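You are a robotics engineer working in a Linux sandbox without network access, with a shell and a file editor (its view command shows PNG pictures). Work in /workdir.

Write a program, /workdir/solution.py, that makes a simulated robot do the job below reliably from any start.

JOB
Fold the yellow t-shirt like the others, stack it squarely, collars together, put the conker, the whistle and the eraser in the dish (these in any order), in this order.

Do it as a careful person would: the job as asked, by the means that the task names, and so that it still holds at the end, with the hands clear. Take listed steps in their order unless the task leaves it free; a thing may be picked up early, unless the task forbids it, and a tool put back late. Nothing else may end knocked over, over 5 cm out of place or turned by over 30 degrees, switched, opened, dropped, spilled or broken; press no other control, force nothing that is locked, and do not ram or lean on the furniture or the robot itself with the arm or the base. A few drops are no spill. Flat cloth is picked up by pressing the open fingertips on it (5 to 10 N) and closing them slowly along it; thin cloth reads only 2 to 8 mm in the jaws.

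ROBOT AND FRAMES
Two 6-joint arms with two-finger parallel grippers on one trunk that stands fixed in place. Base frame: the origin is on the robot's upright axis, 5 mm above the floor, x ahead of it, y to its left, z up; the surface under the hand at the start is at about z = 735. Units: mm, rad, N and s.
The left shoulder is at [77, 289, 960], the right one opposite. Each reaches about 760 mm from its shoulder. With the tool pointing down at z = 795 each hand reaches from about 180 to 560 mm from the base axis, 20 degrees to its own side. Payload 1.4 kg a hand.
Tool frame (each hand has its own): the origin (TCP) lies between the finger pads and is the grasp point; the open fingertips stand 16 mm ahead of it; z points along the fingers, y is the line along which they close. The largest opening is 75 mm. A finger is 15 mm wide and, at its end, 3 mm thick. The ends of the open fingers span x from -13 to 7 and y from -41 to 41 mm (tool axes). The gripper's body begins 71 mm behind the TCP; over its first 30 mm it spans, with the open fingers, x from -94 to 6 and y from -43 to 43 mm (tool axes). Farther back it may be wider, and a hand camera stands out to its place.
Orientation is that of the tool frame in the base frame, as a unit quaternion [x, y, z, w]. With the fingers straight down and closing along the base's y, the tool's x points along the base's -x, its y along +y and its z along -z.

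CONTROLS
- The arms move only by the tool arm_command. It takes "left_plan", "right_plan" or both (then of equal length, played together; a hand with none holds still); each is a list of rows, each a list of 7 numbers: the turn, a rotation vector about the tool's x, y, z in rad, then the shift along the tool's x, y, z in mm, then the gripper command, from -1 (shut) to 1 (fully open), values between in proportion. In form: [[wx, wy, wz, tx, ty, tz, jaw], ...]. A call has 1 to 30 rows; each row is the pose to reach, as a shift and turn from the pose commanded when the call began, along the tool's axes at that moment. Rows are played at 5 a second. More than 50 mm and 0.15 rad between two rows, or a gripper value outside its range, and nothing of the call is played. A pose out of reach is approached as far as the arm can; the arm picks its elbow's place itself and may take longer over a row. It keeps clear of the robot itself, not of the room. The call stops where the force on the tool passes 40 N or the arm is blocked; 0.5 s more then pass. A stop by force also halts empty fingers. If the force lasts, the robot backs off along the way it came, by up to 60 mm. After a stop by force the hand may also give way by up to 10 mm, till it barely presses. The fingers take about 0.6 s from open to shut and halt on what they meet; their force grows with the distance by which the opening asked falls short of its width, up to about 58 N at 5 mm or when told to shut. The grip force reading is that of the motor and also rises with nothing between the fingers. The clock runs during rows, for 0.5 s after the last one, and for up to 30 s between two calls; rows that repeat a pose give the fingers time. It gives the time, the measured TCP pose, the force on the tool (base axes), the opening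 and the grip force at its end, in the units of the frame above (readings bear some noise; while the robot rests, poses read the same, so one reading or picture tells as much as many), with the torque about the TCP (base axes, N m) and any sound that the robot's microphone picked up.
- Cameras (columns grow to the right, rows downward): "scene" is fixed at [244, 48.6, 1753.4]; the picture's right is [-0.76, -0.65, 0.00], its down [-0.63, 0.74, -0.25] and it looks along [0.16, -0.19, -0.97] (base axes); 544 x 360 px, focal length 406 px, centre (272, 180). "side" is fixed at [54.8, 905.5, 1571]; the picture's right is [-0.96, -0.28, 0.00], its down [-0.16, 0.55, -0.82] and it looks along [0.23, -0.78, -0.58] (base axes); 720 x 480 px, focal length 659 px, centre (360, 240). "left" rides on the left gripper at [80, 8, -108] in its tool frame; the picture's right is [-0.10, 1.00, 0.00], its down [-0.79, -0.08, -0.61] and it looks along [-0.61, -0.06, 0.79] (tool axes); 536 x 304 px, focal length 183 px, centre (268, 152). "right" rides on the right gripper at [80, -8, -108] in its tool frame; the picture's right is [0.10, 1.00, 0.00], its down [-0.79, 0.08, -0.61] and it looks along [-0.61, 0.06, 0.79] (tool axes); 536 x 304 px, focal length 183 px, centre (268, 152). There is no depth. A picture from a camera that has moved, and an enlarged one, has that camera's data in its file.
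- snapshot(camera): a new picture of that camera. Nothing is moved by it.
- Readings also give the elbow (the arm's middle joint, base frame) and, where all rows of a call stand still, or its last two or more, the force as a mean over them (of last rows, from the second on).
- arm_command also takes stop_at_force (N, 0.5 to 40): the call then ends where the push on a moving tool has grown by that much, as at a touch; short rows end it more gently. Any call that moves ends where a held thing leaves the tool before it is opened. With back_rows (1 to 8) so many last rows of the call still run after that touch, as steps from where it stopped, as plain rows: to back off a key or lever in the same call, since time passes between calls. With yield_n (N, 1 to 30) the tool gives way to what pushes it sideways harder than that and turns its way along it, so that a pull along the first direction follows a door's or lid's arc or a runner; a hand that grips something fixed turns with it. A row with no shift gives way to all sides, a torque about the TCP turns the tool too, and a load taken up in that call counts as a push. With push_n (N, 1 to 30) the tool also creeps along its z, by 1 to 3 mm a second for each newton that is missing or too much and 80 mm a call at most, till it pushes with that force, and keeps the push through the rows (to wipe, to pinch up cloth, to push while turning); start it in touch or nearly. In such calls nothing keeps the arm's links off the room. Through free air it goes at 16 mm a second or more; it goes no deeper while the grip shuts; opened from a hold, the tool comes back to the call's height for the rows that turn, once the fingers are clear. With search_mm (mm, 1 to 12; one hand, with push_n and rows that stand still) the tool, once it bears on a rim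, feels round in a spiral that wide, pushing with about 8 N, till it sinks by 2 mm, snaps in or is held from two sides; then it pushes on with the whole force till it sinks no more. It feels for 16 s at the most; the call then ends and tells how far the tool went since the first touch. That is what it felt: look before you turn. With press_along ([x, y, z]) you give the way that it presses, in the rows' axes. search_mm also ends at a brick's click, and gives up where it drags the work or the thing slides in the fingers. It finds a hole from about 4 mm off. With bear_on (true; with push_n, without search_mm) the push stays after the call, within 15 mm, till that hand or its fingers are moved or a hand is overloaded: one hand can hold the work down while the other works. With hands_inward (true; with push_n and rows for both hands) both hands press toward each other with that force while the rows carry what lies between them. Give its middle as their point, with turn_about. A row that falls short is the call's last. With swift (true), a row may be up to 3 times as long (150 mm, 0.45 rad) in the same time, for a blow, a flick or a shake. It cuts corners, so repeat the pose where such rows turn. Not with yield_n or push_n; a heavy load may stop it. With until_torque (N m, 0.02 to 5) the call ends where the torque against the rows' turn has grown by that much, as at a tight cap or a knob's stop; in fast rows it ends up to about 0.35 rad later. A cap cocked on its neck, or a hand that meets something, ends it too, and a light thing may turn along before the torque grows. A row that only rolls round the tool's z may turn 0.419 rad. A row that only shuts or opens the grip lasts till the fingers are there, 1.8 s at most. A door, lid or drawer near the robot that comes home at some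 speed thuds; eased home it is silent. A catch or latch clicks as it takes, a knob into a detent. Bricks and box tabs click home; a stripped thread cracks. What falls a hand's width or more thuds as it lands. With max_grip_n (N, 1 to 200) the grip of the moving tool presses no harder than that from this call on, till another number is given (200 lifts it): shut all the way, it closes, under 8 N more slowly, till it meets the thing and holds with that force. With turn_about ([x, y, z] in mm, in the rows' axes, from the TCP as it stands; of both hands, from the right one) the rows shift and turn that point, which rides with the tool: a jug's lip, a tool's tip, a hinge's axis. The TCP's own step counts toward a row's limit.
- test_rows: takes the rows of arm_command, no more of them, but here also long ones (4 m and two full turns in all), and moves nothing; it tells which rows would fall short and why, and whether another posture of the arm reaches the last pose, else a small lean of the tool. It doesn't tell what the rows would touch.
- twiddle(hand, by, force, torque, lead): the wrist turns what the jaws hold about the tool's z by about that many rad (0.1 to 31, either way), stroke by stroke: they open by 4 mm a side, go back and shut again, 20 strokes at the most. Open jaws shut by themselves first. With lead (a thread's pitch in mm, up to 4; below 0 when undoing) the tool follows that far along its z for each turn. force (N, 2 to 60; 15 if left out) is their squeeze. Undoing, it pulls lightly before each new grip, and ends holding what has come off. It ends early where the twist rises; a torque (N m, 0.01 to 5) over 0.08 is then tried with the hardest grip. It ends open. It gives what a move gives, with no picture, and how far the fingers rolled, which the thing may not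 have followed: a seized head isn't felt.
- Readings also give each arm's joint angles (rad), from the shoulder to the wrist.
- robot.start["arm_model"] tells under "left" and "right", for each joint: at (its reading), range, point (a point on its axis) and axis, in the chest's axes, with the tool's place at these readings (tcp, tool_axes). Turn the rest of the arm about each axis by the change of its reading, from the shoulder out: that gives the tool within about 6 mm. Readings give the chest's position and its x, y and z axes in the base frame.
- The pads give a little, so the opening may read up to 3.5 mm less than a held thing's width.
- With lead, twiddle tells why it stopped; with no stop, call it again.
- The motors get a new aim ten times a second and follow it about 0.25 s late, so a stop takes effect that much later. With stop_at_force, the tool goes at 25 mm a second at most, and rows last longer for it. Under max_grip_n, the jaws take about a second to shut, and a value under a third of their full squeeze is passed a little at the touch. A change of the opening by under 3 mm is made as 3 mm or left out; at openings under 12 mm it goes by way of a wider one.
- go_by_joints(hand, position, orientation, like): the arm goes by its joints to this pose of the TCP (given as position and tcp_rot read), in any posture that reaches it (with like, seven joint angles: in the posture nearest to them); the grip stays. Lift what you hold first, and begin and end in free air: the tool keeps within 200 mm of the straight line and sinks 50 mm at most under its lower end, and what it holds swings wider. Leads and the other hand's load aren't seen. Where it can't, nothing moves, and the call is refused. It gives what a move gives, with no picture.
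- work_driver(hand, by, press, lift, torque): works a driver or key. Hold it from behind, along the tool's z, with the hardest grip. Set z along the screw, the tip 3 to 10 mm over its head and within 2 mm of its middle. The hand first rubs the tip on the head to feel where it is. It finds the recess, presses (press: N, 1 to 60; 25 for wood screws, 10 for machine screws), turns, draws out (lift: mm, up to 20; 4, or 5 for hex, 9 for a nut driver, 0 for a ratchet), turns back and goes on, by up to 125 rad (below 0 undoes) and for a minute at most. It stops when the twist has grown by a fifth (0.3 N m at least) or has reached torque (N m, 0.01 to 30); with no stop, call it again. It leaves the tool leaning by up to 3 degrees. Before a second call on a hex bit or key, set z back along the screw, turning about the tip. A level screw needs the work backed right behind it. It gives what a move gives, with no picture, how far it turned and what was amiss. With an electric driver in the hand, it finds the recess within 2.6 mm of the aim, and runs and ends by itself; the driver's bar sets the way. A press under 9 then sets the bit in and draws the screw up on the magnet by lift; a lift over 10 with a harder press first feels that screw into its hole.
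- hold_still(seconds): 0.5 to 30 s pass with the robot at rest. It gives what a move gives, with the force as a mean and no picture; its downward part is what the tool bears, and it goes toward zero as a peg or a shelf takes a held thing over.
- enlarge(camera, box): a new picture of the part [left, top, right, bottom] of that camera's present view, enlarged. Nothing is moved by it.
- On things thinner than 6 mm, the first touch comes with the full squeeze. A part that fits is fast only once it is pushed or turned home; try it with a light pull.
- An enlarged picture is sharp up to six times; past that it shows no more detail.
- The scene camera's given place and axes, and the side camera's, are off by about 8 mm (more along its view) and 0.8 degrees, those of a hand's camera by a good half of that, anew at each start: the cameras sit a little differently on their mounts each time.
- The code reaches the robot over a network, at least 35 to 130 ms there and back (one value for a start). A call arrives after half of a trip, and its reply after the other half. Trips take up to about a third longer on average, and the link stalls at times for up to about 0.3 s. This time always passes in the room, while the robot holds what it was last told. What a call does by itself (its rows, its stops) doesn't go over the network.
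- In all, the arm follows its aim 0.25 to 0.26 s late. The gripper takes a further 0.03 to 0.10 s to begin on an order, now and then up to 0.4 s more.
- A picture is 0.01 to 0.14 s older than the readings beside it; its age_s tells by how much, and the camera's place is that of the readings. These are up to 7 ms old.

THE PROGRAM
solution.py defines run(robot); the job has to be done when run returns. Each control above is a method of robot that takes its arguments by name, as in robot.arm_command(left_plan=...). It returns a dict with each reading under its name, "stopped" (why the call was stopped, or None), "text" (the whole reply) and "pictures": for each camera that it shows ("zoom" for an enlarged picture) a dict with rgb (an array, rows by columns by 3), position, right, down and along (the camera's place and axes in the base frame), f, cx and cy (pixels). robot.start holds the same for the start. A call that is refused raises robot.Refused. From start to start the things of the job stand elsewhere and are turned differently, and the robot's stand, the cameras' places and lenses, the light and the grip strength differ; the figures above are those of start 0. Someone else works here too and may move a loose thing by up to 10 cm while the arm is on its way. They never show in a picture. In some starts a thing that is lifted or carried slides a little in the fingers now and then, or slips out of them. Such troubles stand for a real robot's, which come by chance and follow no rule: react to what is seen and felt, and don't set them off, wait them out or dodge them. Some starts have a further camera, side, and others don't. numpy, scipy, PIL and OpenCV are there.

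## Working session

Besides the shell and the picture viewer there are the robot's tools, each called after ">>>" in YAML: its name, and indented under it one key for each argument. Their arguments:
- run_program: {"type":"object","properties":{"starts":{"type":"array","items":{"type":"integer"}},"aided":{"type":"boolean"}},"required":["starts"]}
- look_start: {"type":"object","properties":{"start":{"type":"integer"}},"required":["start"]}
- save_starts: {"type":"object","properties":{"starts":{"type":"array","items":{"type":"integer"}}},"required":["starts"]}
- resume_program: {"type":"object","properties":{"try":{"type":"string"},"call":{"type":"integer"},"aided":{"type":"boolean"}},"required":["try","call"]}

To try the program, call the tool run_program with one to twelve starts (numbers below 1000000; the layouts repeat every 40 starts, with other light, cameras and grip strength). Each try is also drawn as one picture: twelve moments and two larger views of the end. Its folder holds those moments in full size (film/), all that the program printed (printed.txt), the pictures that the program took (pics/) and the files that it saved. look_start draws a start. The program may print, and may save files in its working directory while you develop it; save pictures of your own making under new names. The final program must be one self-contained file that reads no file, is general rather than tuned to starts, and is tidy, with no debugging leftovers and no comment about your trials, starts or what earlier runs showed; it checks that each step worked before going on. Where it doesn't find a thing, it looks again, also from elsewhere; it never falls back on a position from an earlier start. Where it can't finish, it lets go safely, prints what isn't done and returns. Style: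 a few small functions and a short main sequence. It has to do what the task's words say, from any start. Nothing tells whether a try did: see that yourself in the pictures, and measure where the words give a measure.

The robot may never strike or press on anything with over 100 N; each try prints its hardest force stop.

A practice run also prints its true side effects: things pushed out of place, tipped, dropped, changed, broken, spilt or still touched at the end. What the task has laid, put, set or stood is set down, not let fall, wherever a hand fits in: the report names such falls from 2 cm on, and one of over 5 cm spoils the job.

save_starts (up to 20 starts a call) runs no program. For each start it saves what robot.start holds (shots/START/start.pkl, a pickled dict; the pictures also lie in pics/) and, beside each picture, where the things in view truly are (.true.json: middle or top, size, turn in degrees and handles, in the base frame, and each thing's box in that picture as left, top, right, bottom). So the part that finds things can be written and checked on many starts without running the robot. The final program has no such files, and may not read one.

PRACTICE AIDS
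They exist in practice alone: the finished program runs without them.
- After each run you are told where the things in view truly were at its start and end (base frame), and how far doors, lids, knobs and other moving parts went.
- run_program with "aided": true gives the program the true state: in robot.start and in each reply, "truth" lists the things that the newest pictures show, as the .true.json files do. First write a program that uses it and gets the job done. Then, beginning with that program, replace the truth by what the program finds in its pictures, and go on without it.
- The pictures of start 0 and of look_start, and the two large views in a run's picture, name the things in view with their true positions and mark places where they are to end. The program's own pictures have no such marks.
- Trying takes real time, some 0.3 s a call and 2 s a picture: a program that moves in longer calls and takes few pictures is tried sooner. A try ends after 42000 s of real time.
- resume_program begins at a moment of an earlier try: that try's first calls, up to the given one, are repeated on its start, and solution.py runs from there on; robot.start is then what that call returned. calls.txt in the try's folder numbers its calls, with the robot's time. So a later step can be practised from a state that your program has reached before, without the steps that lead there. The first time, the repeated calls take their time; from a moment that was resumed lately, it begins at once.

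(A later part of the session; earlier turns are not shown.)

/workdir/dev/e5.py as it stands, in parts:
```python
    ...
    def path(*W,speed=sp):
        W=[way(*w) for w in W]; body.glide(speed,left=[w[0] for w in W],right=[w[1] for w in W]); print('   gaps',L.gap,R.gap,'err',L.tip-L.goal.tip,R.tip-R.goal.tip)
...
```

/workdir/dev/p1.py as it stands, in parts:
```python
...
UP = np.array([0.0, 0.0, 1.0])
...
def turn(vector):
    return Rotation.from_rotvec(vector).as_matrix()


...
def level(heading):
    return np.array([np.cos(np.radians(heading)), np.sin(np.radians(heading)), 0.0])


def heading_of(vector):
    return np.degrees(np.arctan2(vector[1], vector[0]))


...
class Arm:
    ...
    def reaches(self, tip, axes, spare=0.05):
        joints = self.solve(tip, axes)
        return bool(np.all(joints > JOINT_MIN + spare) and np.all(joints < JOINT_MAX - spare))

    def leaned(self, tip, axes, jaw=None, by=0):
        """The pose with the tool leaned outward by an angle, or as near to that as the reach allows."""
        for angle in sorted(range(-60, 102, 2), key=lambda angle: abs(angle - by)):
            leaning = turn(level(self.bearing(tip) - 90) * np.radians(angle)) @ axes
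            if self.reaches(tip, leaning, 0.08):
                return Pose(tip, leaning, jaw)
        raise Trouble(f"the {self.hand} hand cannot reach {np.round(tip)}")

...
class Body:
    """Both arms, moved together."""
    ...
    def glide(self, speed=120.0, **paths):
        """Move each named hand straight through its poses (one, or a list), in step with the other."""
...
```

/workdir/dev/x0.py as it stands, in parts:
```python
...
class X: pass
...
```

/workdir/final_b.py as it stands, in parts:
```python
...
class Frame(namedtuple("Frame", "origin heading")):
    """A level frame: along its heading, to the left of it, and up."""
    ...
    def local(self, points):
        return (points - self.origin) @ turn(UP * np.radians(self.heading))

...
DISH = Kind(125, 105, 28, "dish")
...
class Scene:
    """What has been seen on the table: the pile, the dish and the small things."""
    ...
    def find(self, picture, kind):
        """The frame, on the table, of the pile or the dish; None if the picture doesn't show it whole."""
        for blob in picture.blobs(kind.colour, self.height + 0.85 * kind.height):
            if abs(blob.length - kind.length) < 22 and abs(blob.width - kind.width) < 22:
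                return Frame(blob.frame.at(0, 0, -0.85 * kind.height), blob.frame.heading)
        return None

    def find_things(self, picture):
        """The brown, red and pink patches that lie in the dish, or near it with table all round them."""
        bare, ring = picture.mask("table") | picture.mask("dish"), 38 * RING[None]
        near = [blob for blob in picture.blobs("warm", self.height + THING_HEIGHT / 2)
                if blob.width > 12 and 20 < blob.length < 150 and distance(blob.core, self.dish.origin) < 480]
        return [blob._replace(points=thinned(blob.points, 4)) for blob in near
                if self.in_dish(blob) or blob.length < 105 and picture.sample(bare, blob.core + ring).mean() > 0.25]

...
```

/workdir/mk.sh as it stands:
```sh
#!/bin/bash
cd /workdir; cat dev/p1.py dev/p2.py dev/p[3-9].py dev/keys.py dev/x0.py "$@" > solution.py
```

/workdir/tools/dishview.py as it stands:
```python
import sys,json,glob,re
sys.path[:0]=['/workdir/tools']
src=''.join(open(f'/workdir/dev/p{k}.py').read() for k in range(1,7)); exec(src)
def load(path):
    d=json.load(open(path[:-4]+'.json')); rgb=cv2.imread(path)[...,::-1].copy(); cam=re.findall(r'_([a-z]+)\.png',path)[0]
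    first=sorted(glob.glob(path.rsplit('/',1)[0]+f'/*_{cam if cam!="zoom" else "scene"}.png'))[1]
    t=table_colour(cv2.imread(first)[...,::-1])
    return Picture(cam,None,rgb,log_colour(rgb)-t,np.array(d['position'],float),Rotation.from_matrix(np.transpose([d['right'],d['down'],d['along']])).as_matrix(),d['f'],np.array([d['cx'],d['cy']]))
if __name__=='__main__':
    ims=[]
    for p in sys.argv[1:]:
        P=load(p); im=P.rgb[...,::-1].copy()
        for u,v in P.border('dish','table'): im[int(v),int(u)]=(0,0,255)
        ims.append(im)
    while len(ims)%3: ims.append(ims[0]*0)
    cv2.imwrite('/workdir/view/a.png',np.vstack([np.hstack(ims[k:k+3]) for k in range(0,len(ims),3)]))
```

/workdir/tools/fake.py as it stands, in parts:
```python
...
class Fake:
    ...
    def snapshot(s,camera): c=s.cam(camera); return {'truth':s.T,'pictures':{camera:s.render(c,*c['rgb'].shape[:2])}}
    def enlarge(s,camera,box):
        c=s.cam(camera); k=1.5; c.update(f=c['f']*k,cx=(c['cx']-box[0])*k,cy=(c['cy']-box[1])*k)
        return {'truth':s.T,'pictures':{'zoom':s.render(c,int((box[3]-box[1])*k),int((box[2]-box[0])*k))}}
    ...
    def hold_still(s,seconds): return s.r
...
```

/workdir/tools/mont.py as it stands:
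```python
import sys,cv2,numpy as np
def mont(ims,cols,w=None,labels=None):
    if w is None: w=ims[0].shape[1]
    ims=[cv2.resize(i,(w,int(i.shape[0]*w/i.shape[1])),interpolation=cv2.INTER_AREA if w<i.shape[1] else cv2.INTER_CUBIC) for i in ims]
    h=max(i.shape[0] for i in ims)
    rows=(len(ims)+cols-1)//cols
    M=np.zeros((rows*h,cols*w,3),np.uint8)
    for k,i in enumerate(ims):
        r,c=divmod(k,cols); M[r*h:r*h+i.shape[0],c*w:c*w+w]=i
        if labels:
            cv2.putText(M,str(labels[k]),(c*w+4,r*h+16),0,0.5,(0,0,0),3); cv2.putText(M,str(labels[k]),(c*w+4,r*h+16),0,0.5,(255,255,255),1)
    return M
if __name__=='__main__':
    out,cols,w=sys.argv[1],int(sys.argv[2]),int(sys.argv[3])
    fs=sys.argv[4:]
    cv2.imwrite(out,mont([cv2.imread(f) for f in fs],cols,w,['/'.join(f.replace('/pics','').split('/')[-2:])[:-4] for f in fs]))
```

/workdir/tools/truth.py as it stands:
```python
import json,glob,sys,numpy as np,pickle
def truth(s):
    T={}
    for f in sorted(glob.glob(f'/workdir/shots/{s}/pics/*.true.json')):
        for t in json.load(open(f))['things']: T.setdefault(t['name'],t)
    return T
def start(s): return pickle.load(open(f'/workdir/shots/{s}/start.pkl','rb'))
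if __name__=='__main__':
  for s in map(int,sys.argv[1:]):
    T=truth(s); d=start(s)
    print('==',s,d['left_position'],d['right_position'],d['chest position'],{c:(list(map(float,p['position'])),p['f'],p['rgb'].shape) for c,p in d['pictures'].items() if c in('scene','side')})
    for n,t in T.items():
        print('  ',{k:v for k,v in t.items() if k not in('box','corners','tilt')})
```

View /workdir/view/a.png

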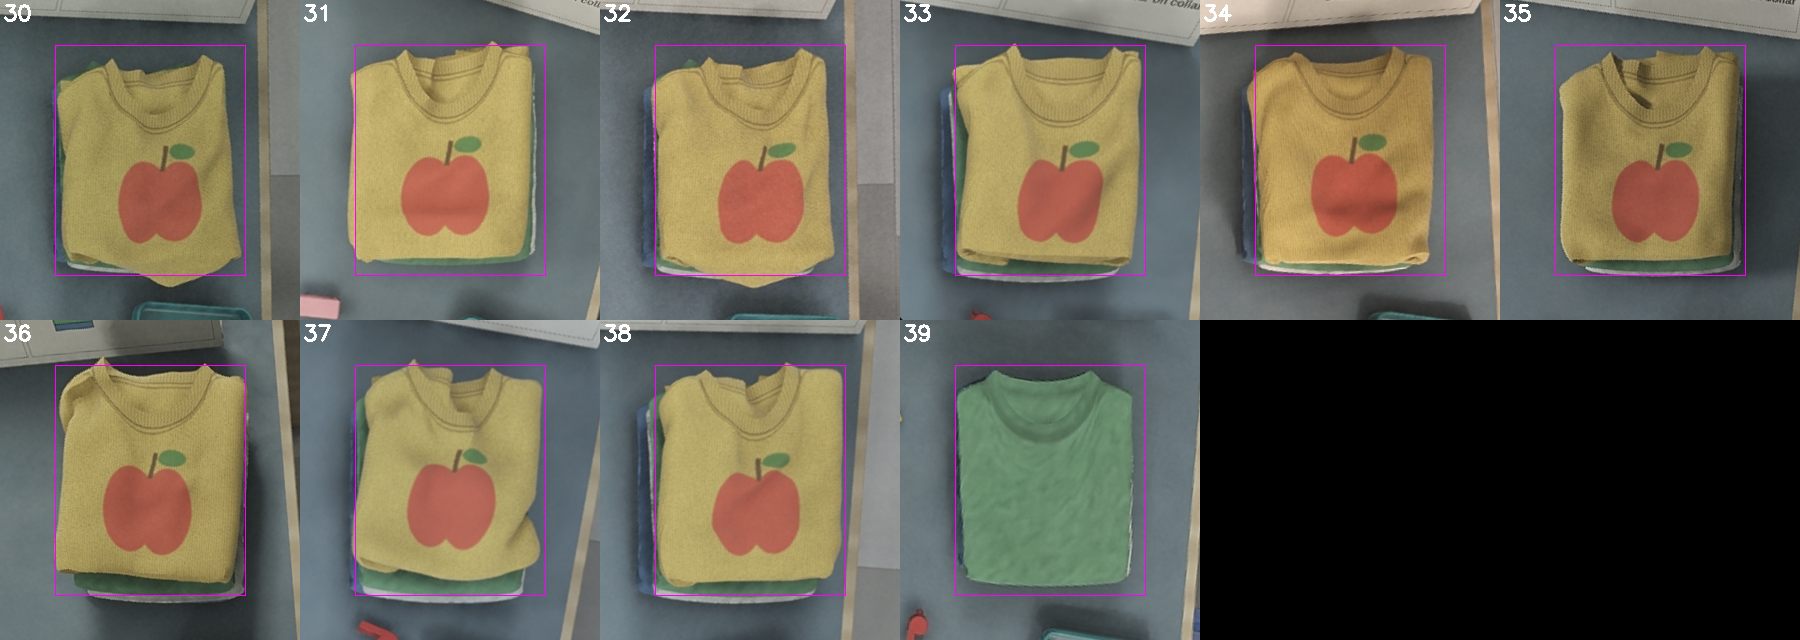

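View /workdir/runs/034_start39/film.png

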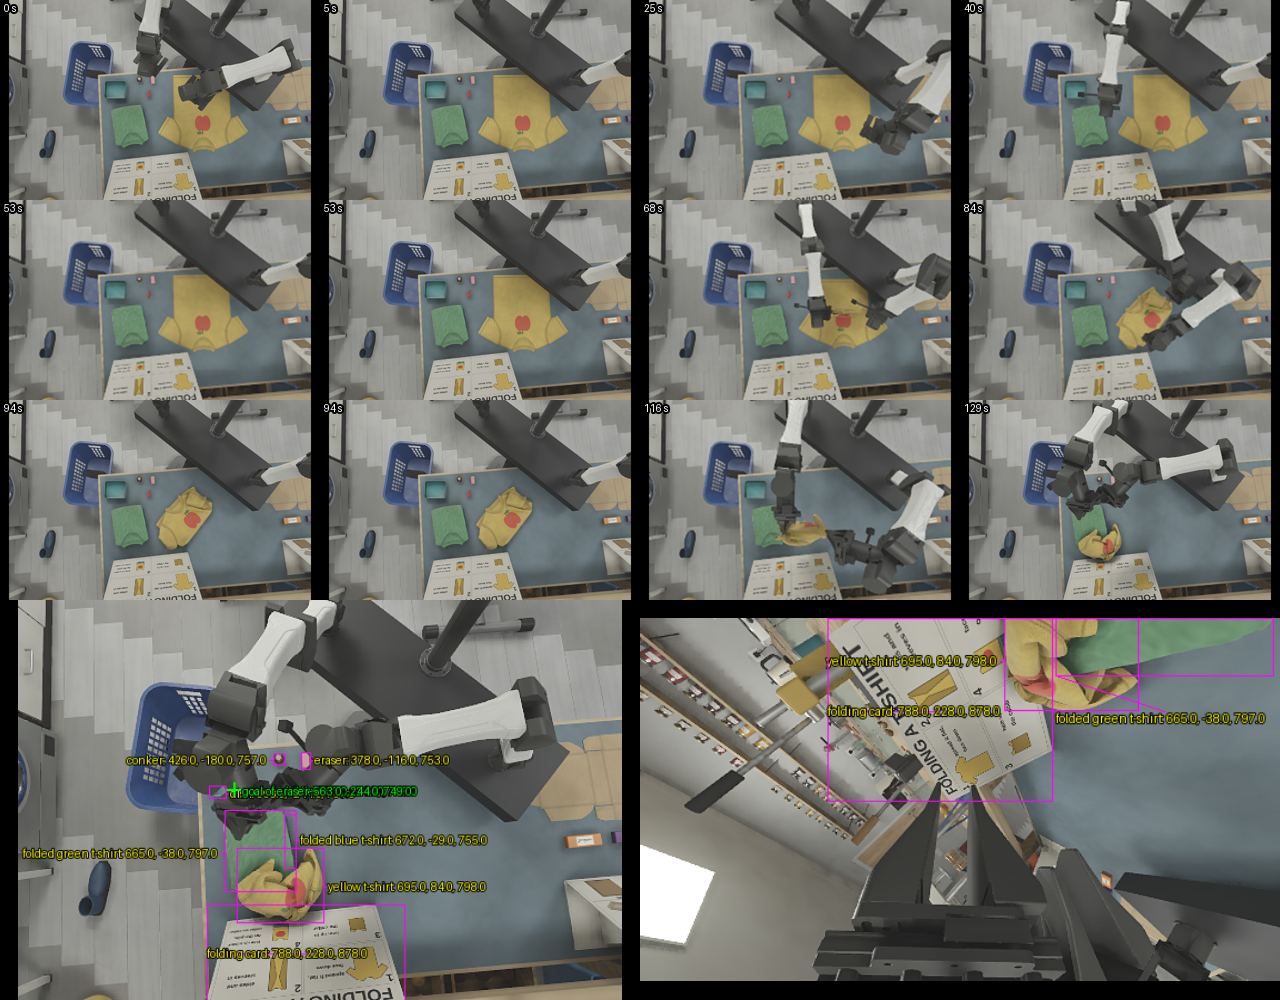

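View /workdir/runs/034_start36/film.png

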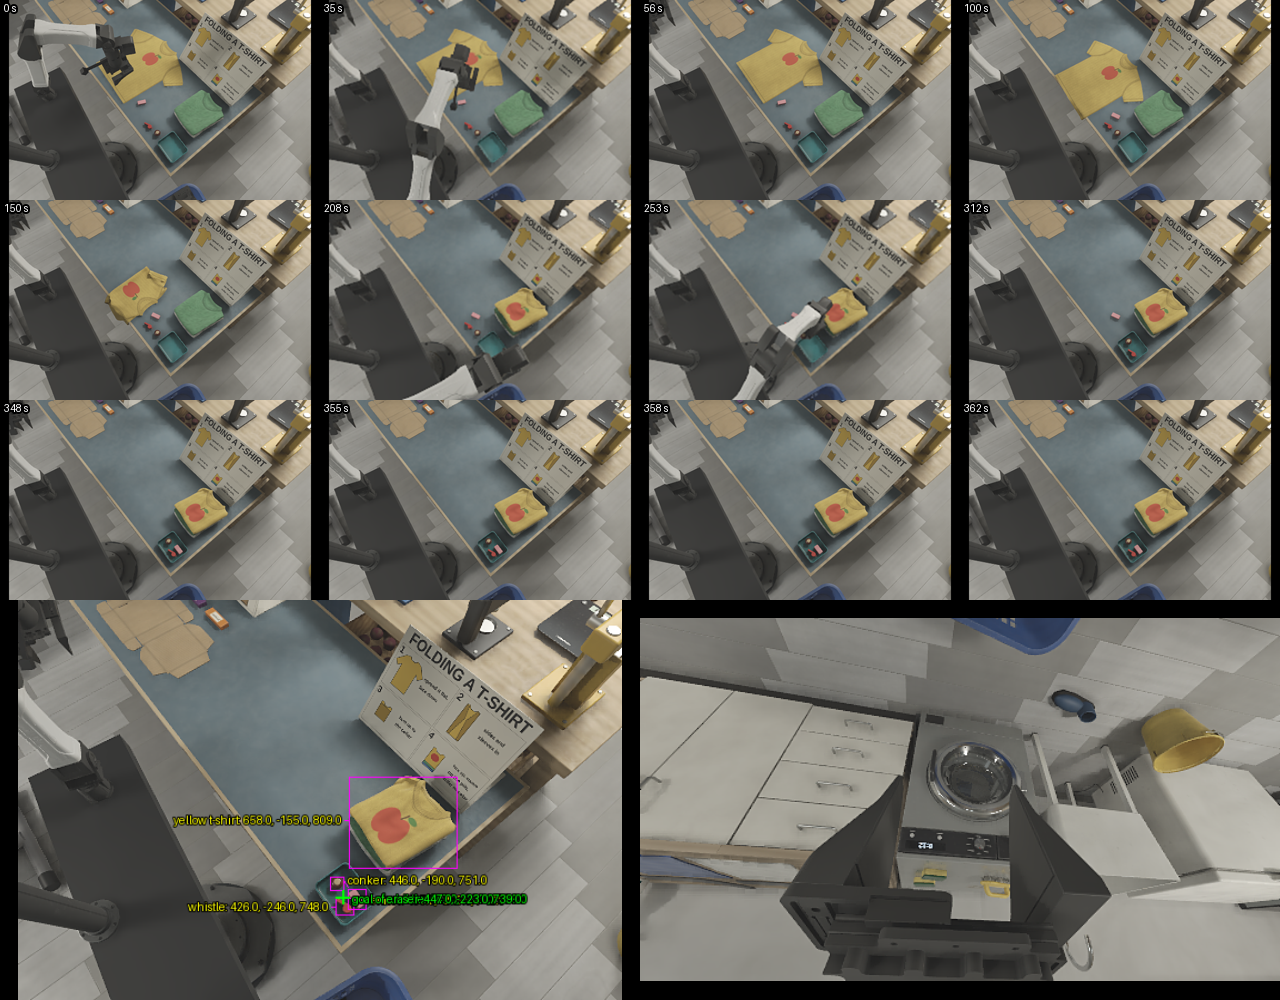

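```bash
cd /workdir && ls tools shots | tr '\n' ' '; cat tools/dry.sh; cat tools/dry.py 2>/dev/null || cat tools/fake.py; tail -12 runs/034_start39/calls.txt
```

```text
shots: 0 1 10 11 12 120 121 122 123 124 125 126 127 128 129 13 130 131 132 133 134 135 136 137 138 139 14 15 16 160 161 162 163 164 165 166 167 168 169 17 170 171 172 173 174 175 176 177 178 179 18 19 2 200 201 202 203 204 205 207 208 209 210 211 212 213 214 215 216 217 218 219 249 254 289 294 3 329 369 4 409 41 42 449 46 489 49 5 52 54 59 6 7 8 82 89 9 99  tools: cal1.py cal2.py caps.py col.py coll.pkl coll.py coll2.py colstat.py corn.py dfit.py dishfit.py dishview.py dry.sh ed.py fake.py fin.py fin2.py half.py hem.py lay.py mont.py ortho.py prot.py skew.py st.sh stage.py stiff.py sum.sh t1.py t2.py t3.py t4.py t5.py tcal.py thr.py thr2.py thr3.py tmpl.py top.py top2.py trk.py truth.py #!/bin/bash
cd /workdir; (python3 tools/fake.py 0 1 2 3 4 5 6 7 8 9 > /tmp/f1.txt 2>&1 & python3 tools/fake.py 10 11 12 13 14 15 16 17 18 19 > /tmp/f2.txt 2>&1; wait); cat /tmp/f1.txt /tmp/f2.txt | python3 -c "
import sys,re,collections
R=collections.defaultdict(dict)
for l in sys.stdin:
    l=l.strip()
    if l.startswith('START'): s=int(l.split()[1]); continue
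    m=re.match(r'!!(ARMS|BEAM|TABLE) ([a-z_ <>]*) (-?\d+) ([a-zA-Z12]+(?: [a-zA-Z][a-zA-Z12]*)?)',l)
    if m: k=m[1]+' '+m[2]+': '+m[4]; R[k][s]=min(R[k].get(s,99),int(m[3]))
    elif re.search(r'!!|Trouble:|Error|Trying|${1:-XXX}',l): R[l[:90]][s]=R[l[:90]].get(s,0)+1
for k,v in R.items(): print(k,v)
"
"""dry run: kinematic stand-in for the robot, to catch slips in the code and poses out of reach"""
import sys,os,traceback,importlib.util; sys.path[:0]=['/workdir/tools','/workdir/dev']
from truth import *
import lib0,caps
from lib0 import Rot,rv,ik,okpose
def say(*a): print(*a,file=sys.__stdout__)
class Fake:
    fake=True
    class Refused(Exception): pass
    def __init__(s,n):
        s.start=start(n); T=truth(n); T.setdefault('folded green t-shirt',dict(name='folded green t-shirt',**{2:dict(centre=[645,-207,0],yaw=-92),5:dict(centre=[615,-200,0],yaw=-90),8:dict(centre=[570,-100,0],yaw=-80)}.get(n,{}))); s.strip=None; s.shift=np.zeros(3); s.held={}; s.z=T['conker']['foot_top_z'][0]; s.T=list(T.values()); s.start['truth']=s.T; s.r=dict(s.start); s.t=0; s.n=0
        D=np.array(eval(os.environ.get('SHIFT','0,0'))+(0,),float)
        if D.any():
            hem=np.mean(T['yellow t-shirt']['own_corners'][:2],axis=0); D[:2]=np.clip(hem[:2]+D[:2],[180,170],[410,440])-hem[:2]
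            for t in s.T:
                for k in('centre','own_corners','neck'):
                    if k in t: t[k]=(np.array(t[k])+D).tolist()
        s.p={h:(np.array(s.r[h+'_position']),Rot.from_quat(s.r[h+'_tcp_rot']).as_matrix()) for h in lib0.HANDS}
    def arm_command(s,left_plan=None,right_plan=None,**kw):
        s.r=r=dict(s.r); n=len(left_plan or right_plan); Q={h:[np.array(r[h+'_joint angles'])]*n for h in lib0.HANDS}; s.n=' '.join(f.name for f in traceback.extract_stack()[-7:-3] if f.name not in('run','experiment','<module>','glide'))
        for h,pl in(('left',left_plan),('right',right_plan)):
            if not pl: continue
            assert len(pl)<=30 and len(pl)==n
            p0,R0=s.p[h]; prev=np.zeros(7); bad=None
            for k,row in enumerate(map(np.array,pl)):
                if not kw.get('swift'): assert np.linalg.norm((row-prev)[3:6])<=50 and (Rot.from_rotvec(row[:3])*Rot.from_rotvec(prev[:3]).inv()).magnitude()<=0.15,(row,prev)
                prev=row; p,R=p0+R0@row[3:6],R0@rv(row[:3]); Q[h][k]=ik(h,p,R)[0]
                if not okpose(h,p,R,515): bad=(p,*ik(h,p,R))
            if bad: say('!!REACH',s.n,h,*bad)
            s.p[h]=(p,R); r[h+'_position']=list(p); r[h+'_tcp_rot']=list(Rot.from_matrix(R).as_quat()); r[h+'_finger_gap']=max(4,(row[6]+1)*37.5); r[h+'_joint angles']=list(ik(h,p,R)[0])
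            tip=p+R@[4,0,16]
            if h in s.held:
                s.held[h]['centre']=[*tip[:2],s.z+10]
                if row[6]>-.99: del s.held[h]
            elif row[6]<-.99:
                for t in s.T:
                    if t['name'] in('conker','whistle','eraser') and np.linalg.norm(tip-t['centre'])<25: s.held[h]=t
            r[h+'_finger_gap']=max(21 if h in s.held else 5,(row[6]+1)*37.5)
            g=min(caps.beam(h,q) for q in Q[h])
            if g[0]<0: say('!!BEAM',s.n,h,round(g[0]),g[1],p)
            g=min(caps.table(h,q,s.z) for q in Q[h])
            if g[0]<-15: say('!!TABLE',s.n,h,round(g[0]),g[1],p)
        g=min((*caps.gap(a,b),k) for k,(a,b) in enumerate(zip(Q['left'],Q['right'])))
        if g[0]<15: say('!!ARMS',s.n,round(g[0]),*g[1:],'of',n,s.p['left'][0],s.p['right'][0])
        s.t+=n*.2+.6; r['clock']=s.t; r['stopped']=None
        r.pop('arm_model',None)
        return r
    def cam(s,camera):
        if camera not in s.start['pictures']: raise s.Refused('no camera')
        c=dict(s.start['pictures'][camera])
        if camera in s.p:
            p0,R0=np.array(s.start[camera+'_position']),Rot.from_quat(s.start[camera+'_tcp_rot']).as_matrix(); p,R=s.p[camera]; Q=R@R0.T
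            c['position']=p+Q@(c['position']-p0)
            for k in('right','down','along'): c[k]=Q@c[k]
        return c
    def render(s,c,H,W):
        m=s.m; T={t['name']:t for t in s.T}; u,v=np.meshgrid(np.arange(W)+.5,np.arange(H)+.5)
        rays=((u-c['cx'])/c['f'])[...,None]*c['right']+((v-c['cy'])/c['f'])[...,None]*c['down']+c['along']; im=np.full((H,W,3),150,np.uint8)
        def draw(F,poly,h,col):
            P=c['position']+rays*((s.z+h-c['position'][2])/np.minimum(rays[...,2:],-1e-4)); L=F.local(P)[...,:2]; o=poly.min(0)-2
            ras=m.cv2.fillPoly(np.zeros(tuple((np.ptp(poly,axis=0)+5).astype(int)[::-1]),np.uint8),[np.int32(np.round(poly-o))],1)
            im[m.cv2.remap(ras,np.float32(np.clip(L-o,-9,9999)),None,m.cv2.INTER_NEAREST)>0]=col
        fr=lambda n,d=0:m.Frame(np.array([*T[n]['centre'][:2],s.z]),T[n]['yaw']+d); sh=m.true_shirt(T); pile=fr('folded green t-shirt',90)
        draw(m.Frame(sh.origin,sh.heading/2),m.mirrored([(-40,900),(700,900)]),0,(115,128,135))
        draw(m.Frame(pile.origin,sh.heading/2),np.array([(170,-150),(170,290),(400,290),(400,-150)]),0,(200,200,198))
        if s.strip: draw(s.strip,m.mirrored([(0,92),(450,92)]),8,(182,165,105))
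        else: draw(sh._replace(origin=sh.origin+s.shift),m.SHIRT,2.5,(182,165,105))
        draw(fr('dish'),m.rectangle(125,105),24,(75,122,124))
        for n,l,w in(('conker',30,30),('whistle',45,20),('eraser',45,22)): draw(fr(n),m.rectangle(l,w),11,(200,140,143))
        draw(pile,m.rectangle(222,180),53,(110,141,115))
        return dict(c,rgb=im)
    def snapshot(s,camera): c=s.cam(camera); return {'truth':s.T,'pictures':{camera:s.render(c,*c['rgb'].shape[:2])}}
    def enlarge(s,camera,box):
        c=s.cam(camera); k=1.5; c.update(f=c['f']*k,cx=(c['cx']-box[0])*k,cy=(c['cy']-box[1])*k)
        return {'truth':s.T,'pictures':{'zoom':s.render(c,int((box[3]-box[1])*k),int((box[2]-box[0])*k))}}
    def go_by_joints(s,**k): say('!!REGAIN'); return s.r
    def test_rows(s,**k): return {}
    def hold_still(s,seconds): return s.r
if __name__=='__main__':
    sp=importlib.util.spec_from_file_location('sol','/workdir/solution.py'); m=importlib.util.module_from_spec(sp); sp.loader.exec_module(m)
    os.chdir('/tmp')
    for n in sys.argv[1:]:
        f=Fake(int(n)); f.m=m; say('START',n); m.run(f); sys.stdout=sys.__stdout__; say('  time %.0f'%f.t)
61 103.1 s arm_command
62 106.8 s arm_command
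63 108.6 s arm_command
64 115.5 s arm_command
65 119.9 s arm_command
66 121.0 s arm_command
67 122.6 s arm_command
68 123.8 s arm_command
69 124.9 s arm_command
70 125.7 s arm_command
71 127.7 s arm_command
72 128.4 s go_by_joints
```

>>> save_starts:
  starts: [20,21,22,23,24,25,26,27,28,29,30,31,32,33,34,35,36,37,38,39]

```text
shots/20: start.pkl, pics/000_scene.true.json, pics/000_right.true.json, pics/000_left.true.json, pics/000_side.true.json
shots/21: start.pkl, pics/000_scene.true.json, pics/000_right.true.json, pics/000_left.true.json, pics/000_side.true.json
shots/22: start.pkl, pics/000_scene.true.json, pics/000_right.true.json, pics/000_left.true.json, pics/000_side.true.json
shots/23: start.pkl, pics/000_scene.true.json, pics/000_right.true.json, pics/000_left.true.json, pics/000_side.true.json
shots/24: start.pkl, pics/000_scene.true.json, pics/000_right.true.json, pics/000_left.true.json, pics/000_side.true.json
shots/25: start.pkl, pics/000_scene.true.json, pics/000_right.true.json, pics/000_left.true.json, pics/000_side.true.json
shots/26: start.pkl, pics/000_scene.true.json, pics/000_right.true.json, pics/000_left.true.json, pics/000_side.true.json
shots/27: start.pkl, pics/000_scene.true.json, pics/000_right.true.json, pics/000_left.true.json, pics/000_side.true.json
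shots/28: start.pkl, pics/000_scene.true.json, pics/000_right.true.json, pics/000_left.true.json, pics/000_side.true.json
shots/29: start.pkl, pics/000_scene.true.json, pics/000_right.true.json, pics/000_left.true.json, pics/000_side.true.json
shots/30: start.pkl, pics/000_scene.true.json, pics/000_right.true.json, pics/000_left.true.json, pics/000_side.true.json
shots/31: start.pkl, pics/000_scene.true.json, pics/000_right.true.json, pics/000_left.true.json, pics/000_side.true.json
shots/32: start.pkl, pics/000_scene.true.json, pics/000_right.true.json, pics/000_left.true.json, pics/000_side.true.json
shots/33: start.pkl, pics/000_scene.true.json, pics/000_right.true.json, pics/000_left.true.json, pics/000_side.true.json
shots/34: start.pkl, pics/000_scene.true.json, pics/000_right.true.json, pics/000_left.true.json, pics/000_side.true.json
shots/35: start.pkl, pics/000_scene.true.json, pics/000_right.true.json, pics/000_left.true.json, pics/000_side.true.json
shots/36: start.pkl, pics/000_scene.true.json, pics/000_right.true.json, pics/000_left.true.json, pics/000_side.true.json
shots/37: start.pkl, pics/000_scene.true.json, pics/000_right.true.json, pics/000_left.true.json, pics/000_side.true.json
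shots/38: start.pkl, pics/000_scene.true.json, pics/000_right.true.json, pics/000_left.true.json, pics/000_side.true.json
shots/39: start.pkl, pics/000_scene.true.json, pics/000_right.true.json, pics/000_left.true.json, pics/000_side.true.json
```

```bash
cd /workdir && cat tools/truth.py tools/caps.py; python3 - <<'EOF'
import sys,glob; sys.argv=['x']; sys.path.insert(0,'/workdir/tools')
from dishview import *
S=Scene.__new__(Scene); S.height=735
for f in sorted(glob.glob('runs/034_start36/pics/*_zoom.png')):
    P=load(f); S.dish=S.find(P,DISH)
    if S.dish: print(f[-12:],[(t.core[:2].round().tolist(),round(t.length),round(t.width)) for t in S.find_things(P)]); last=f
cv2.imwrite('view/a.png',cv2.imread(last))
EOF
```

```text
import json,glob,sys,numpy as np,pickle
def truth(s):
    T={}
    for f in sorted(glob.glob(f'/workdir/shots/{s}/pics/*.true.json')):
        for t in json.load(open(f))['things']: T.setdefault(t['name'],t)
    return T
def start(s): return pickle.load(open(f'/workdir/shots/{s}/start.pkl','rb'))
if __name__=='__main__':
  for s in map(int,sys.argv[1:]):
    T=truth(s); d=start(s)
    print('==',s,d['left_position'],d['right_position'],d['chest position'],{c:(list(map(float,p['position'])),p['f'],p['rgb'].shape) for c,p in d['pictures'].items() if c in('scene','side')})
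    for n,t in T.items():
        print('  ',{k:v for k,v in t.items() if k not in('box','corners','tilt')})
import sys,pickle,numpy as np; sys.path[:0]=['/workdir/dev']
from lib0 import MOUNT,rv
def frames(h,q):
    s=-1 if h=="left" else 1
    steps=[([0,0,0],[0,0,s],q[0]),([20,0,0],[0,1,0],q[1]),([0,0,264],[0,1,0],q[3]-np.pi/2),([245,0,60],[0,1,0],q[4]),([74,0,0],[0,0,-s],q[5]-np.pi/2),([0,0,0],[s,0,0],q[6])]
    p=MOUNT[h].copy();R=np.eye(3);F=[]
    for t,a,v in steps:
        p=p+R@t; R=R@rv(np.array(a)*v); F.append((p,R))
    F.append((p+R@[166.3,0,-44],R@np.array([[0,0,1],[0,1,0],[-1,0,0.]]))); return F
X=pickle.load(open('/workdir/tools/coll.pkl','rb'))[0]; FR=[1,2,2,3,3,6,6,6,6,6]; TT=np.linspace(0,1,7)
NAMES=['upper','elbow','fore','w1','w2','hand','bodyA','bodyB','fingers','boom']
def balls(h,q):
    F=frames(h,q); L=X[:,None,:3]+TT[None,:,None]*(X[:,3:6]-X[:,:3])[:,None]
    return np.vstack([F[f][0]+L[c]@F[f][1].T for c,f in enumerate(FR)]),np.repeat(X[:,6],7)
def gap(ql,qr):
    (a,r),(b,_)=balls('left',ql),balls('right',qr); d=np.linalg.norm(a[:,None]-b,axis=2)-r[:,None]-r; i,j=np.unravel_index(d.argmin(),d.shape)
    return d.min(),NAMES[i//7],NAMES[j//7]
def beam(h,q):
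    a,r=balls(h,q); a=a[21:]; r=r[21:]; dx=a[:,0]-170; dz=np.maximum(a[:,2]-880,800-a[:,2])
    d=np.hypot(np.maximum(dx,0),np.maximum(dz,0))+np.minimum(np.maximum(dx,dz),0)-r
    return d.min(),NAMES[3+d.argmin()//7]
def table(h,q,z):
    a,r=balls(h,q); d=a[:,2]-r-z; d[56:63]=99; return d.min(),NAMES[d.argmin()//7]
044_zoom.png [([447.0, 70.0], 47, 29), ([411.0, -66.0], 53, 26), ([924.0, -280.0], 99, 16), ([429.0, -120.0], 30, 29)]
062_zoom.png [([471.0, -38.0], 48, 27), ([411.0, -66.0], 53, 26), ([429.0, -120.0], 30, 29), ([794.0, -293.0], 94, 15), ([868.0, -286.0], 44, 13)]
092_zoom.png [([471.0, -38.0], 48, 27), ([411.0, -66.0], 53, 26), ([429.0, -120.0], 31, 29), ([795.0, -293.0], 80, 15)]
123_zoom.png [([471.0, -38.0], 48, 27), ([791.0, -294.0], 82, 16), ([412.0, -67.0], 54, 25), ([429.0, -120.0], 31, 30)]
126_zoom.png [([471.0, -38.0], 48, 27), ([411.0, -66.0], 53, 26), ([429.0, -120.0], 31, 30), ([793.0, -293.0], 84, 15), ([913.0, -281.0], 75, 15)]
148_zoom.png [([471.0, -38.0], 48, 27), ([411.0, -66.0], 53, 26), ([792.0, -293.0], 84, 14), ([453.0, -186.0], 29, 29)]
169_zoom.png [([471.0, -38.0], 48, 27), ([437.0, -250.0], 51, 23), ([453.0, -186.0], 29, 29)]
184_zoom.png [([472.0, -247.0], 46, 30), ([438.0, -250.0], 53, 26), ([791.0, -293.0], 77, 15), ([453.0, -187.0], 29, 29), ([873.0, -285.0], 36, 13)]
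190_zoom.png [([472.0, -247.0], 46, 31), ([439.0, -251.0], 53, 27), ([792.0, -293.0], 77, 15), ([453.0, -187.0], 29, 29)]
196_zoom.png [([472.0, -247.0], 46, 31), ([439.0, -250.0], 53, 27), ([802.0, -292.0], 100, 15), ([453.0, -187.0], 29, 29)]
202_zoom.png [([472.0, -247.0], 46, 31), ([439.0, -251.0], 53, 27), ([799.0, -292.0], 97, 14), ([453.0, -187.0], 29, 29)]
208_zoom.png [([472.0, -247.0], 46, 30), ([439.0, -250.0], 53, 26), ([794.0, -293.0], 82, 15), ([453.0, -187.0], 29, 29)]
214_zoom.png [([472.0, -248.0], 46, 31), ([439.0, -251.0], 50, 29), ([453.0, -187.0], 29, 29)]
```

View /workdir/view/a.png

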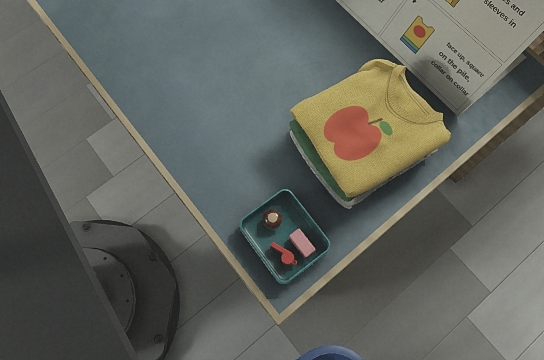

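```bash
cd /workdir && md5sum solution.py && python3 - <<'EOF'
import sys; sys.path.insert(0,'tools')
from truth import *
for s in range(40):
    T=truth(s); t=T['yellow t-shirt']; c=np.array(t['own_corners']); o=(c[0]+c[1])/2; d=np.array(t['neck'])-o
    g=T.get('folded green t-shirt'); D=T.get('dish')
    print(s,o[:2].round().astype(int),round(np.degrees(np.arctan2(d[1],d[0]))),'P',g and (np.int32(g['centre'][:2]).tolist(),int(g['yaw']+90)),'D',D and np.int32(D['centre'][:2]).tolist(),end=' | ' if s%2==0 else '\n')
EOF
cat dev/e9.py; ./mk.sh dev/e9.py; python3 tools/fake.py 39 2>&1 | cut -c1-200; cp final_b.py solution.py; nproc
```

```text
5a084e942bf8cd17eb04253967cdb297  solution.py
0 [296 246] -10 P ([486, -241], -10) D [281, -281] | 1 [388 252] -6 P ([633, -180], -1) D [397, -254]
2 [355 283] -2 P None D [423, -271] | 3 [314 261] -3 P ([595, -153], 4) D [390, -218]
4 [314 348] -4 P ([574, -101], -2) D [341, -154] | 5 [344 240] -3 P None D [390, -280]
6 [286 420] 3 P ([595, -19], 5) D [386, -63] | 7 [362 218] -7 P ([582, -209], -1) D [379, -309]
8 [274 292] 1 P None D [362, -211] | 9 [239 309] -4 P ([509, -185], -1) D [290, -250]
10 [345 264] -4 P ([632, -210], 7) D [411, -279] | 11 [263 294] 3 P ([557, -155], 8) D [335, -154]
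12 [252 228] -6 P ([493, -196], 7) D [280, -260] | 13 [318 296] -5 P ([567, -204], -2) D [359, -269]
14 [250 208] -9 P ([471, -276], 0) D [268, -314] | 15 [321 380] -7 P ([580, -106], -4) D [352, -157]
16 [308 272] -11 P ([557, -189], -15) D [324, -292] | 17 [346 254] -8 P ([560, -211], 1) D [341, -282]
18 [293 262] 2 P ([578, -185], 7) D [383, -268] | 19 [254 401] 5 P ([595, -10], 11) D [390, -130]
20 [228 292] 5 P ([597, -129], 14) D [403, -217] | 21 [332 364] -4 P ([588, -97], -5) D [367, -172]
22 [311 240] -1 P ([578, -176], 4) D [374, -277] | 23 [330 352] -5 P ([574, -132], 1) D [372, -184]
24 [248 420] 2 P ([593, 7], 9) D [401, -102] | 25 [266 264] -2 P ([532, -176], 8) D [312, -241]
26 [380 322] -11 P ([598, -102], -14) D [372, -205] | 27 [318 222] -9 P ([537, -216], 15) D [306, -293]
28 [360 266] -6 P ([589, -164], 0) D [367, -267] | 29 [421 224] -7 P None D [434, -299]
30 [350 305] -9 P ([563, -176], -7) D [357, -215] | 31 [302 354] -7 P ([596, -77], 14) D [377, -190]
32 [322 380] -2 P ([583, -74], 0) D [381, -140] | 33 [294 198] -1 P ([560, -199], 8) D [365, -331]
34 [210 232] -1 P ([503, -164], -1) D [290, -273] | 35 [358 280] -1 P ([682, -128], 10) D [473, -232]
36 [348 286] 2 P None D [447, -223] | 37 [324 410] -1 P ([593, -18], 11) D [391, -111]
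38 [330 318] -9 P ([561, -181], -2) D [343, -206] | 39 [168  82] 41 P ([665, -38], 49) D [563, -244]

def experiment(robot): main(robot)
START 39
!!REACH g calibrate right [495.3 -67.8 881.5] [ 0.6  1.1  0.   0.5  1.5  1.6 -1.2] 511.4232986943665
PLAN [500.  97.] -90 rS 593 block 0 places 147
!!BEAM fold_across carry_cloth follow left -6 bodyA [ 537.4  118.9 1003.1]
Not done: folding and stacking the t-shirt, and putting the conker, the whistle and the eraser in the dish; the right hand cannot reach [802. -53. 967.].
  time 121
2
```

```bash
cd /workdir && for d in $(grep -l "^SHIRT b " runs/0[2-3]*/out.txt); do echo -n "${d:5:13} "; grep -E "^SHIRT (half|b|c|end) " $d | python3 -c "
import sys,re
for l in sys.stdin:
    c=eval(re.findall(r'corners (\[\[.*\]\])',l)[0]); print(l.split()[1][0],str(c[:2] if l.split()[1]!='c' else c[1]).replace(' ','')[1:-1],end=' ')
print()"; done; python3 tools/mont.py view/b.png 3 600 runs/033_start20/x_a_right.png runs/031_start20/x_p4_right.png runs/031_start20/x_p3_left.png
```

```text
031_start107/ h [426,150,-2],[394,-155,-2] b [102,178,374],[90,123,163] c 89,5,68 e [90,68,65],[87,4,61] 
031_start108/ h [434,168,1],[451,-135,-24] b [99,178,355],[111,108,180] c 120,-31,62 e [87,54,71],[121,-27,62] 
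031_start20/o h [439,156,2],[434,-162,8] b [102,142,366],[92,118,160] c 99,-17,65 e [93,45,65],[98,-17,64] 
031_start21/o h [441,161,-3],[447,-156,-15] b [113,141,364],[107,110,174] c 119,-55,61 e [108,28,60],[116,-54,56] 
031_start25/o h [436,159,-1],[411,-147,2] b [102,122,370],[98,129,186] c 99,-19,62 e [98,21,61],[99,-19,61] 
031_start27/o h [428,149,0],[370,-168,2] b [108,179,363],[96,113,172] c 109,-15,67 e [107,68,62],[107,-18,66] 
031_start28/o h [437,162,1],[448,-135,-27] b [108,163,374],[99,111,164] c 109,-22,63 e [107,70,63],[110,-20,63] 
031_start60/o h [431,167,3],[427,-162,4] b [93,148,356],[93,112,169] c 100,-19,65 e [81,22,65],[98,-22,65] 
031_start61/o h [433,158,1],[421,-155,-8] b [105,150,364],[96,114,179] c 103,-47,63 e [98,24,64],[104,-46,63] 
031_start65/o h [433,163,1],[437,-162,8] b [108,142,363],[112,98,188] c 117,-40,62 e [104,23,63],[110,-42,63] 
031_start67/o h [427,151,1],[393,-172,1] b [109,166,376],[74,145,148] c 86,28,77 e [107,88,64],[81,30,67] 
031_start68/o h [436,160,1],[436,-162,11] b [115,158,368],[96,110,156] c 112,-33,64 e [112,64,65],[113,-32,64] 
```

View /workdir/view/b.png

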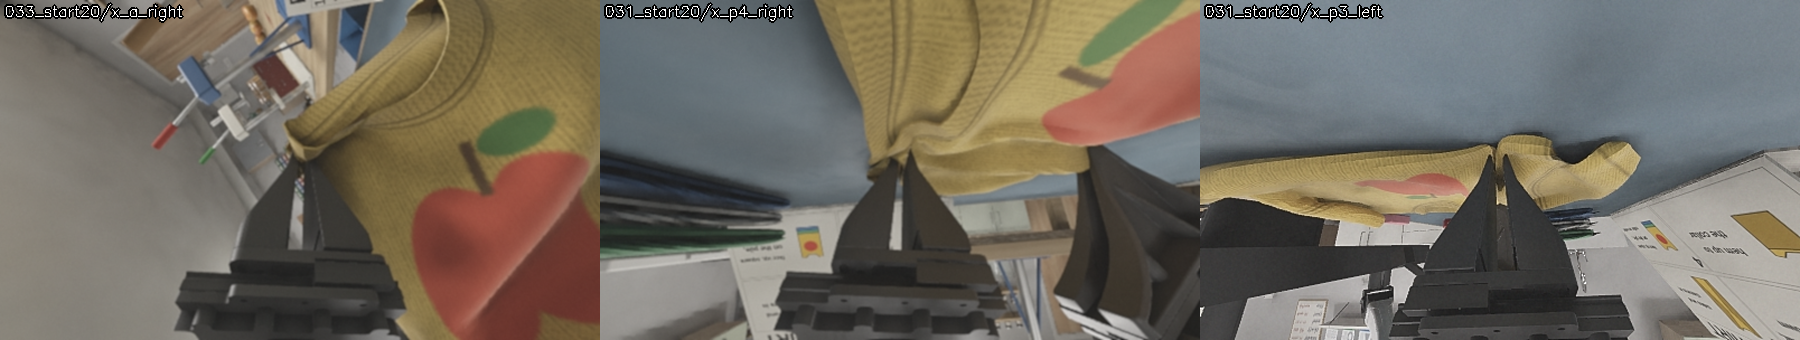

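```bash
cd /workdir && cat > dev/r2.py <<'EOF'

def experiment(robot):
    body=Body(robot); body.left.jaw=body.right.jaw=0
    for c in('scene','side'):
        with suppress(robot.Refused): X.cams[c]=robot.snapshot(camera=c)['pictures'][c]
    L,R=body.left.goal,body.right.goal; h=heading_of(R.tip-L.tip)+7; F=Frame(R.tip,h); A,B=level(h),level(h+90)
    def show(tag):
        t=[t for t in robot.snapshot(camera='scene')['truth'] if t['name']=='yellow t-shirt'][0]
        print(tag,F.local(np.array([*t['own_corners'][:3],t['neck']])).round().astype(int).tolist(),body.left.gap,body.right.gap)
    def rot(P,ax,deg): return P._replace(axes=turn(ax*np.radians(deg))@P.axes)
    show('start')
    z=robot.enlarge(camera='left',box=[200,0,420,180]); cv2.imwrite('x_left.png',z['pictures']['zoom']['rgb'][...,::-1])
    for tag,l,r in [('span+10',L._replace(tip=L.tip-10*A),R),('span+20',L._replace(tip=L.tip-20*A),R),('back',L,R),
        ('Rz+25',L,rot(R,UP,25)),('Rz-25',L,rot(R,UP,-25)),('Ra+30',L,rot(R,A,30)),('Ra-30',L,rot(R,A,-30)),('Rb+25',L,rot(R,B,25)),('Rb-15',L,rot(R,B,-15)),('back',L,R),
        ('Lz+20',rot(L,UP,20),R),('Lz-20',rot(L,UP,-20),R),('La+25',rot(L,A,25),R),('La-25',rot(L,A,-25),R),('Lb+25',rot(L,B,25),R),('Lb-25',rot(L,B,-25),R),('back',L,R),
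        ('Ldown25',L._replace(tip=L.tip-25*UP),R),('span-30',L._replace(tip=L.tip+30*A),R),('back',L,R)]:
        try: body.glide(100,left=body.left.leaned(l.tip,l.axes),right=body.right.leaned(r.tip,r.axes)); robot.hold_still(seconds=0.7); show(tag+('' if body.left.reaches(l.tip,l.axes) and body.right.reaches(r.tip,r.axes) else '?'))
        except Trouble as e: print(tag,e)
def instrument(): pass
EOF
./mk.sh dev/r2.py
```

```text
(no output)
```

>>> resume_program:
  try: "030_start20"
  call: 64
  aided: true

```text
start 20: the program ran to its end; ended at 186 s after 65 calls; force stops 0; side effects: child tee is still touched; picture: runs/036_start20/film.png
truly, at the start (base frame, mm): yellow t-shirt middle [460.0, 311.0, 747.0], its own corners (two of the hem, then the upper outer ends) [[215.0, 458.0, 746.0], [242.0, 126.0, 747.0], [593.0, 68.0, 748.0], [554.0, 571.0, 748.0]], the middle of its top edge [662.0, 327.0, 746.0], 100% lying open; conker middle [413.0, -15.0, 757.0], turned -90.0 degrees; finds dish top [403.0, -217.0, 749.0], turned -81.0 degrees; whistle middle [358.0, -89.0, 754.0], turned 63.0 degrees; eraser middle [297.0, 24.0, 753.0], turned 105.0 degrees; dish middle [403.0, -217.0, 759.0], turned -81.0 degrees; folded green t-shirt middle [597.0, -129.0, 797.0], turned -76.0 degrees; folded white t-shirt middle [603.0, -130.0, 775.0], turned -75.0 degrees; folded blue t-shirt middle [608.0, -124.0, 755.0], turned -78.0 degrees
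truly, at the end (base frame, mm): yellow t-shirt middle [544.0, -3.0, 1043.0], its own corners (two of the hem, then the upper outer ends) [[639.0, 20.0, 1071.0], [588.0, 68.0, 937.0], [547.0, -37.0, 839.0], [563.0, 32.0, 1013.0]], the middle of its top edge [645.0, -2.0, 1080.0], 14% lying open; conker middle [413.0, -15.0, 757.0], turned -90.0 degrees; finds dish top [403.0, -217.0, 749.0], turned -81.0 degrees; whistle middle [358.0, -89.0, 754.0], turned 63.0 degrees; eraser middle [297.0, 24.0, 753.0], turned 105.0 degrees; folded green t-shirt middle [597.0, -129.0, 797.0], turned -76.0 degrees; folding card middle [846.0, 26.0, 877.0], turned -85.0 degrees; folded white t-shirt middle [603.0, -130.0, 775.0], turned -75.0 degrees; folded blue t-shirt middle [608.0, -124.0, 755.0], turned -78.0 degrees
```

```bash
cd /workdir && cp final_b.py solution.py; cat runs/035_start20/out.txt
```

```text
cat: runs/035_start20/out.txt: No such file or directory
```

View /workdir/runs/035_start20/x_left.png

```text
The path /workdir/runs/035_start20/x_left.png does not exist. Please provide a valid path.
```

```bash
cd /workdir && cat runs/036_start20/out.txt | tr -d ' ' 
```

```text
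start[[9,3,-58],[-27,55,-196],[-83,-36,-298],[3,-21,-50]]4.45.3
span+10[[2,6,-60],[-32,57,-197],[-92,-34,-297],[2,-19,-51]]4.45.3
span+20[[-3,10,-62],[-36,62,-198],[-96,-30,-298],[-1,-17,-53]]4.45.3
back[[-3,10,-62],[-41,60,-197],[-105,-32,-294],[-2,-16,-53]]4.45.1
Rz+25?[[-2,11,-62],[-41,63,-201],[-104,-34,-294],[6,-14,-57]]4.45.1
Rz-25[[-1,8,-67],[-39,61,-204],[-109,-30,-296],[-6,-14,-57]]4.45.1
Ra+30[[5,9,-48],[-27,63,-198],[-96,-30,-294],[2,-21,-54]]4.44.9
Ra-30?[[4,-3,-54],[-20,54,-185],[-71,-38,-289],[5,-25,-36]]4.45.1
Rb+25?[[-3,11,-68],[-39,65,-208],[-111,-27,-300],[-2,-16,-63]]4.44.9
Rb-15[[1,6,-62],[-32,64,-201],[-95,-31,-297],[5,-20,-56]]4.44.9
back[[0,8,-64],[-35,64,-202],[-99,-31,-298],[1,-17,-56]]4.44.9
Lz+20[[0,9,-64],[-36,69,-200],[-99,-29,-297],[0,-17,-56]]4.44.9
Lz-20[[-1,7,-64],[-35,58,-205],[-101,-33,-297],[1,-17,-56]]4.44.9
La+25[[-2,10,-64],[-30,67,-203],[-98,-23,-299],[0,-16,-57]]4.44.9
La-25[[-1,5,-64],[-49,59,-199],[-112,-42,-290],[0,-18,-56]]4.24.9
Lb+25[[-1,8,-64],[-46,67,-196],[-108,-33,-294],[0,-16,-56]]4.14.9
Lb-25[[0,8,-65],[-28,61,-206],[-99,-27,-298],[1,-18,-57]]4.14.9
back[[0,8,-66],[-39,65,-201],[-102,-33,-297],[1,-17,-57]]4.14.9
Ldown25[[8,7,-65],[-21,65,-203],[-61,-32,-311],[7,-15,-56]]4.14.9
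span-30[[5,7,-64],[-33,64,-202],[-95,-32,-297],[4,-15,-57]]4.14.9
back[[0,6,-66],[-39,64,-200],[-102,-30,-298],[1,-17,-57]]4.14.9
```

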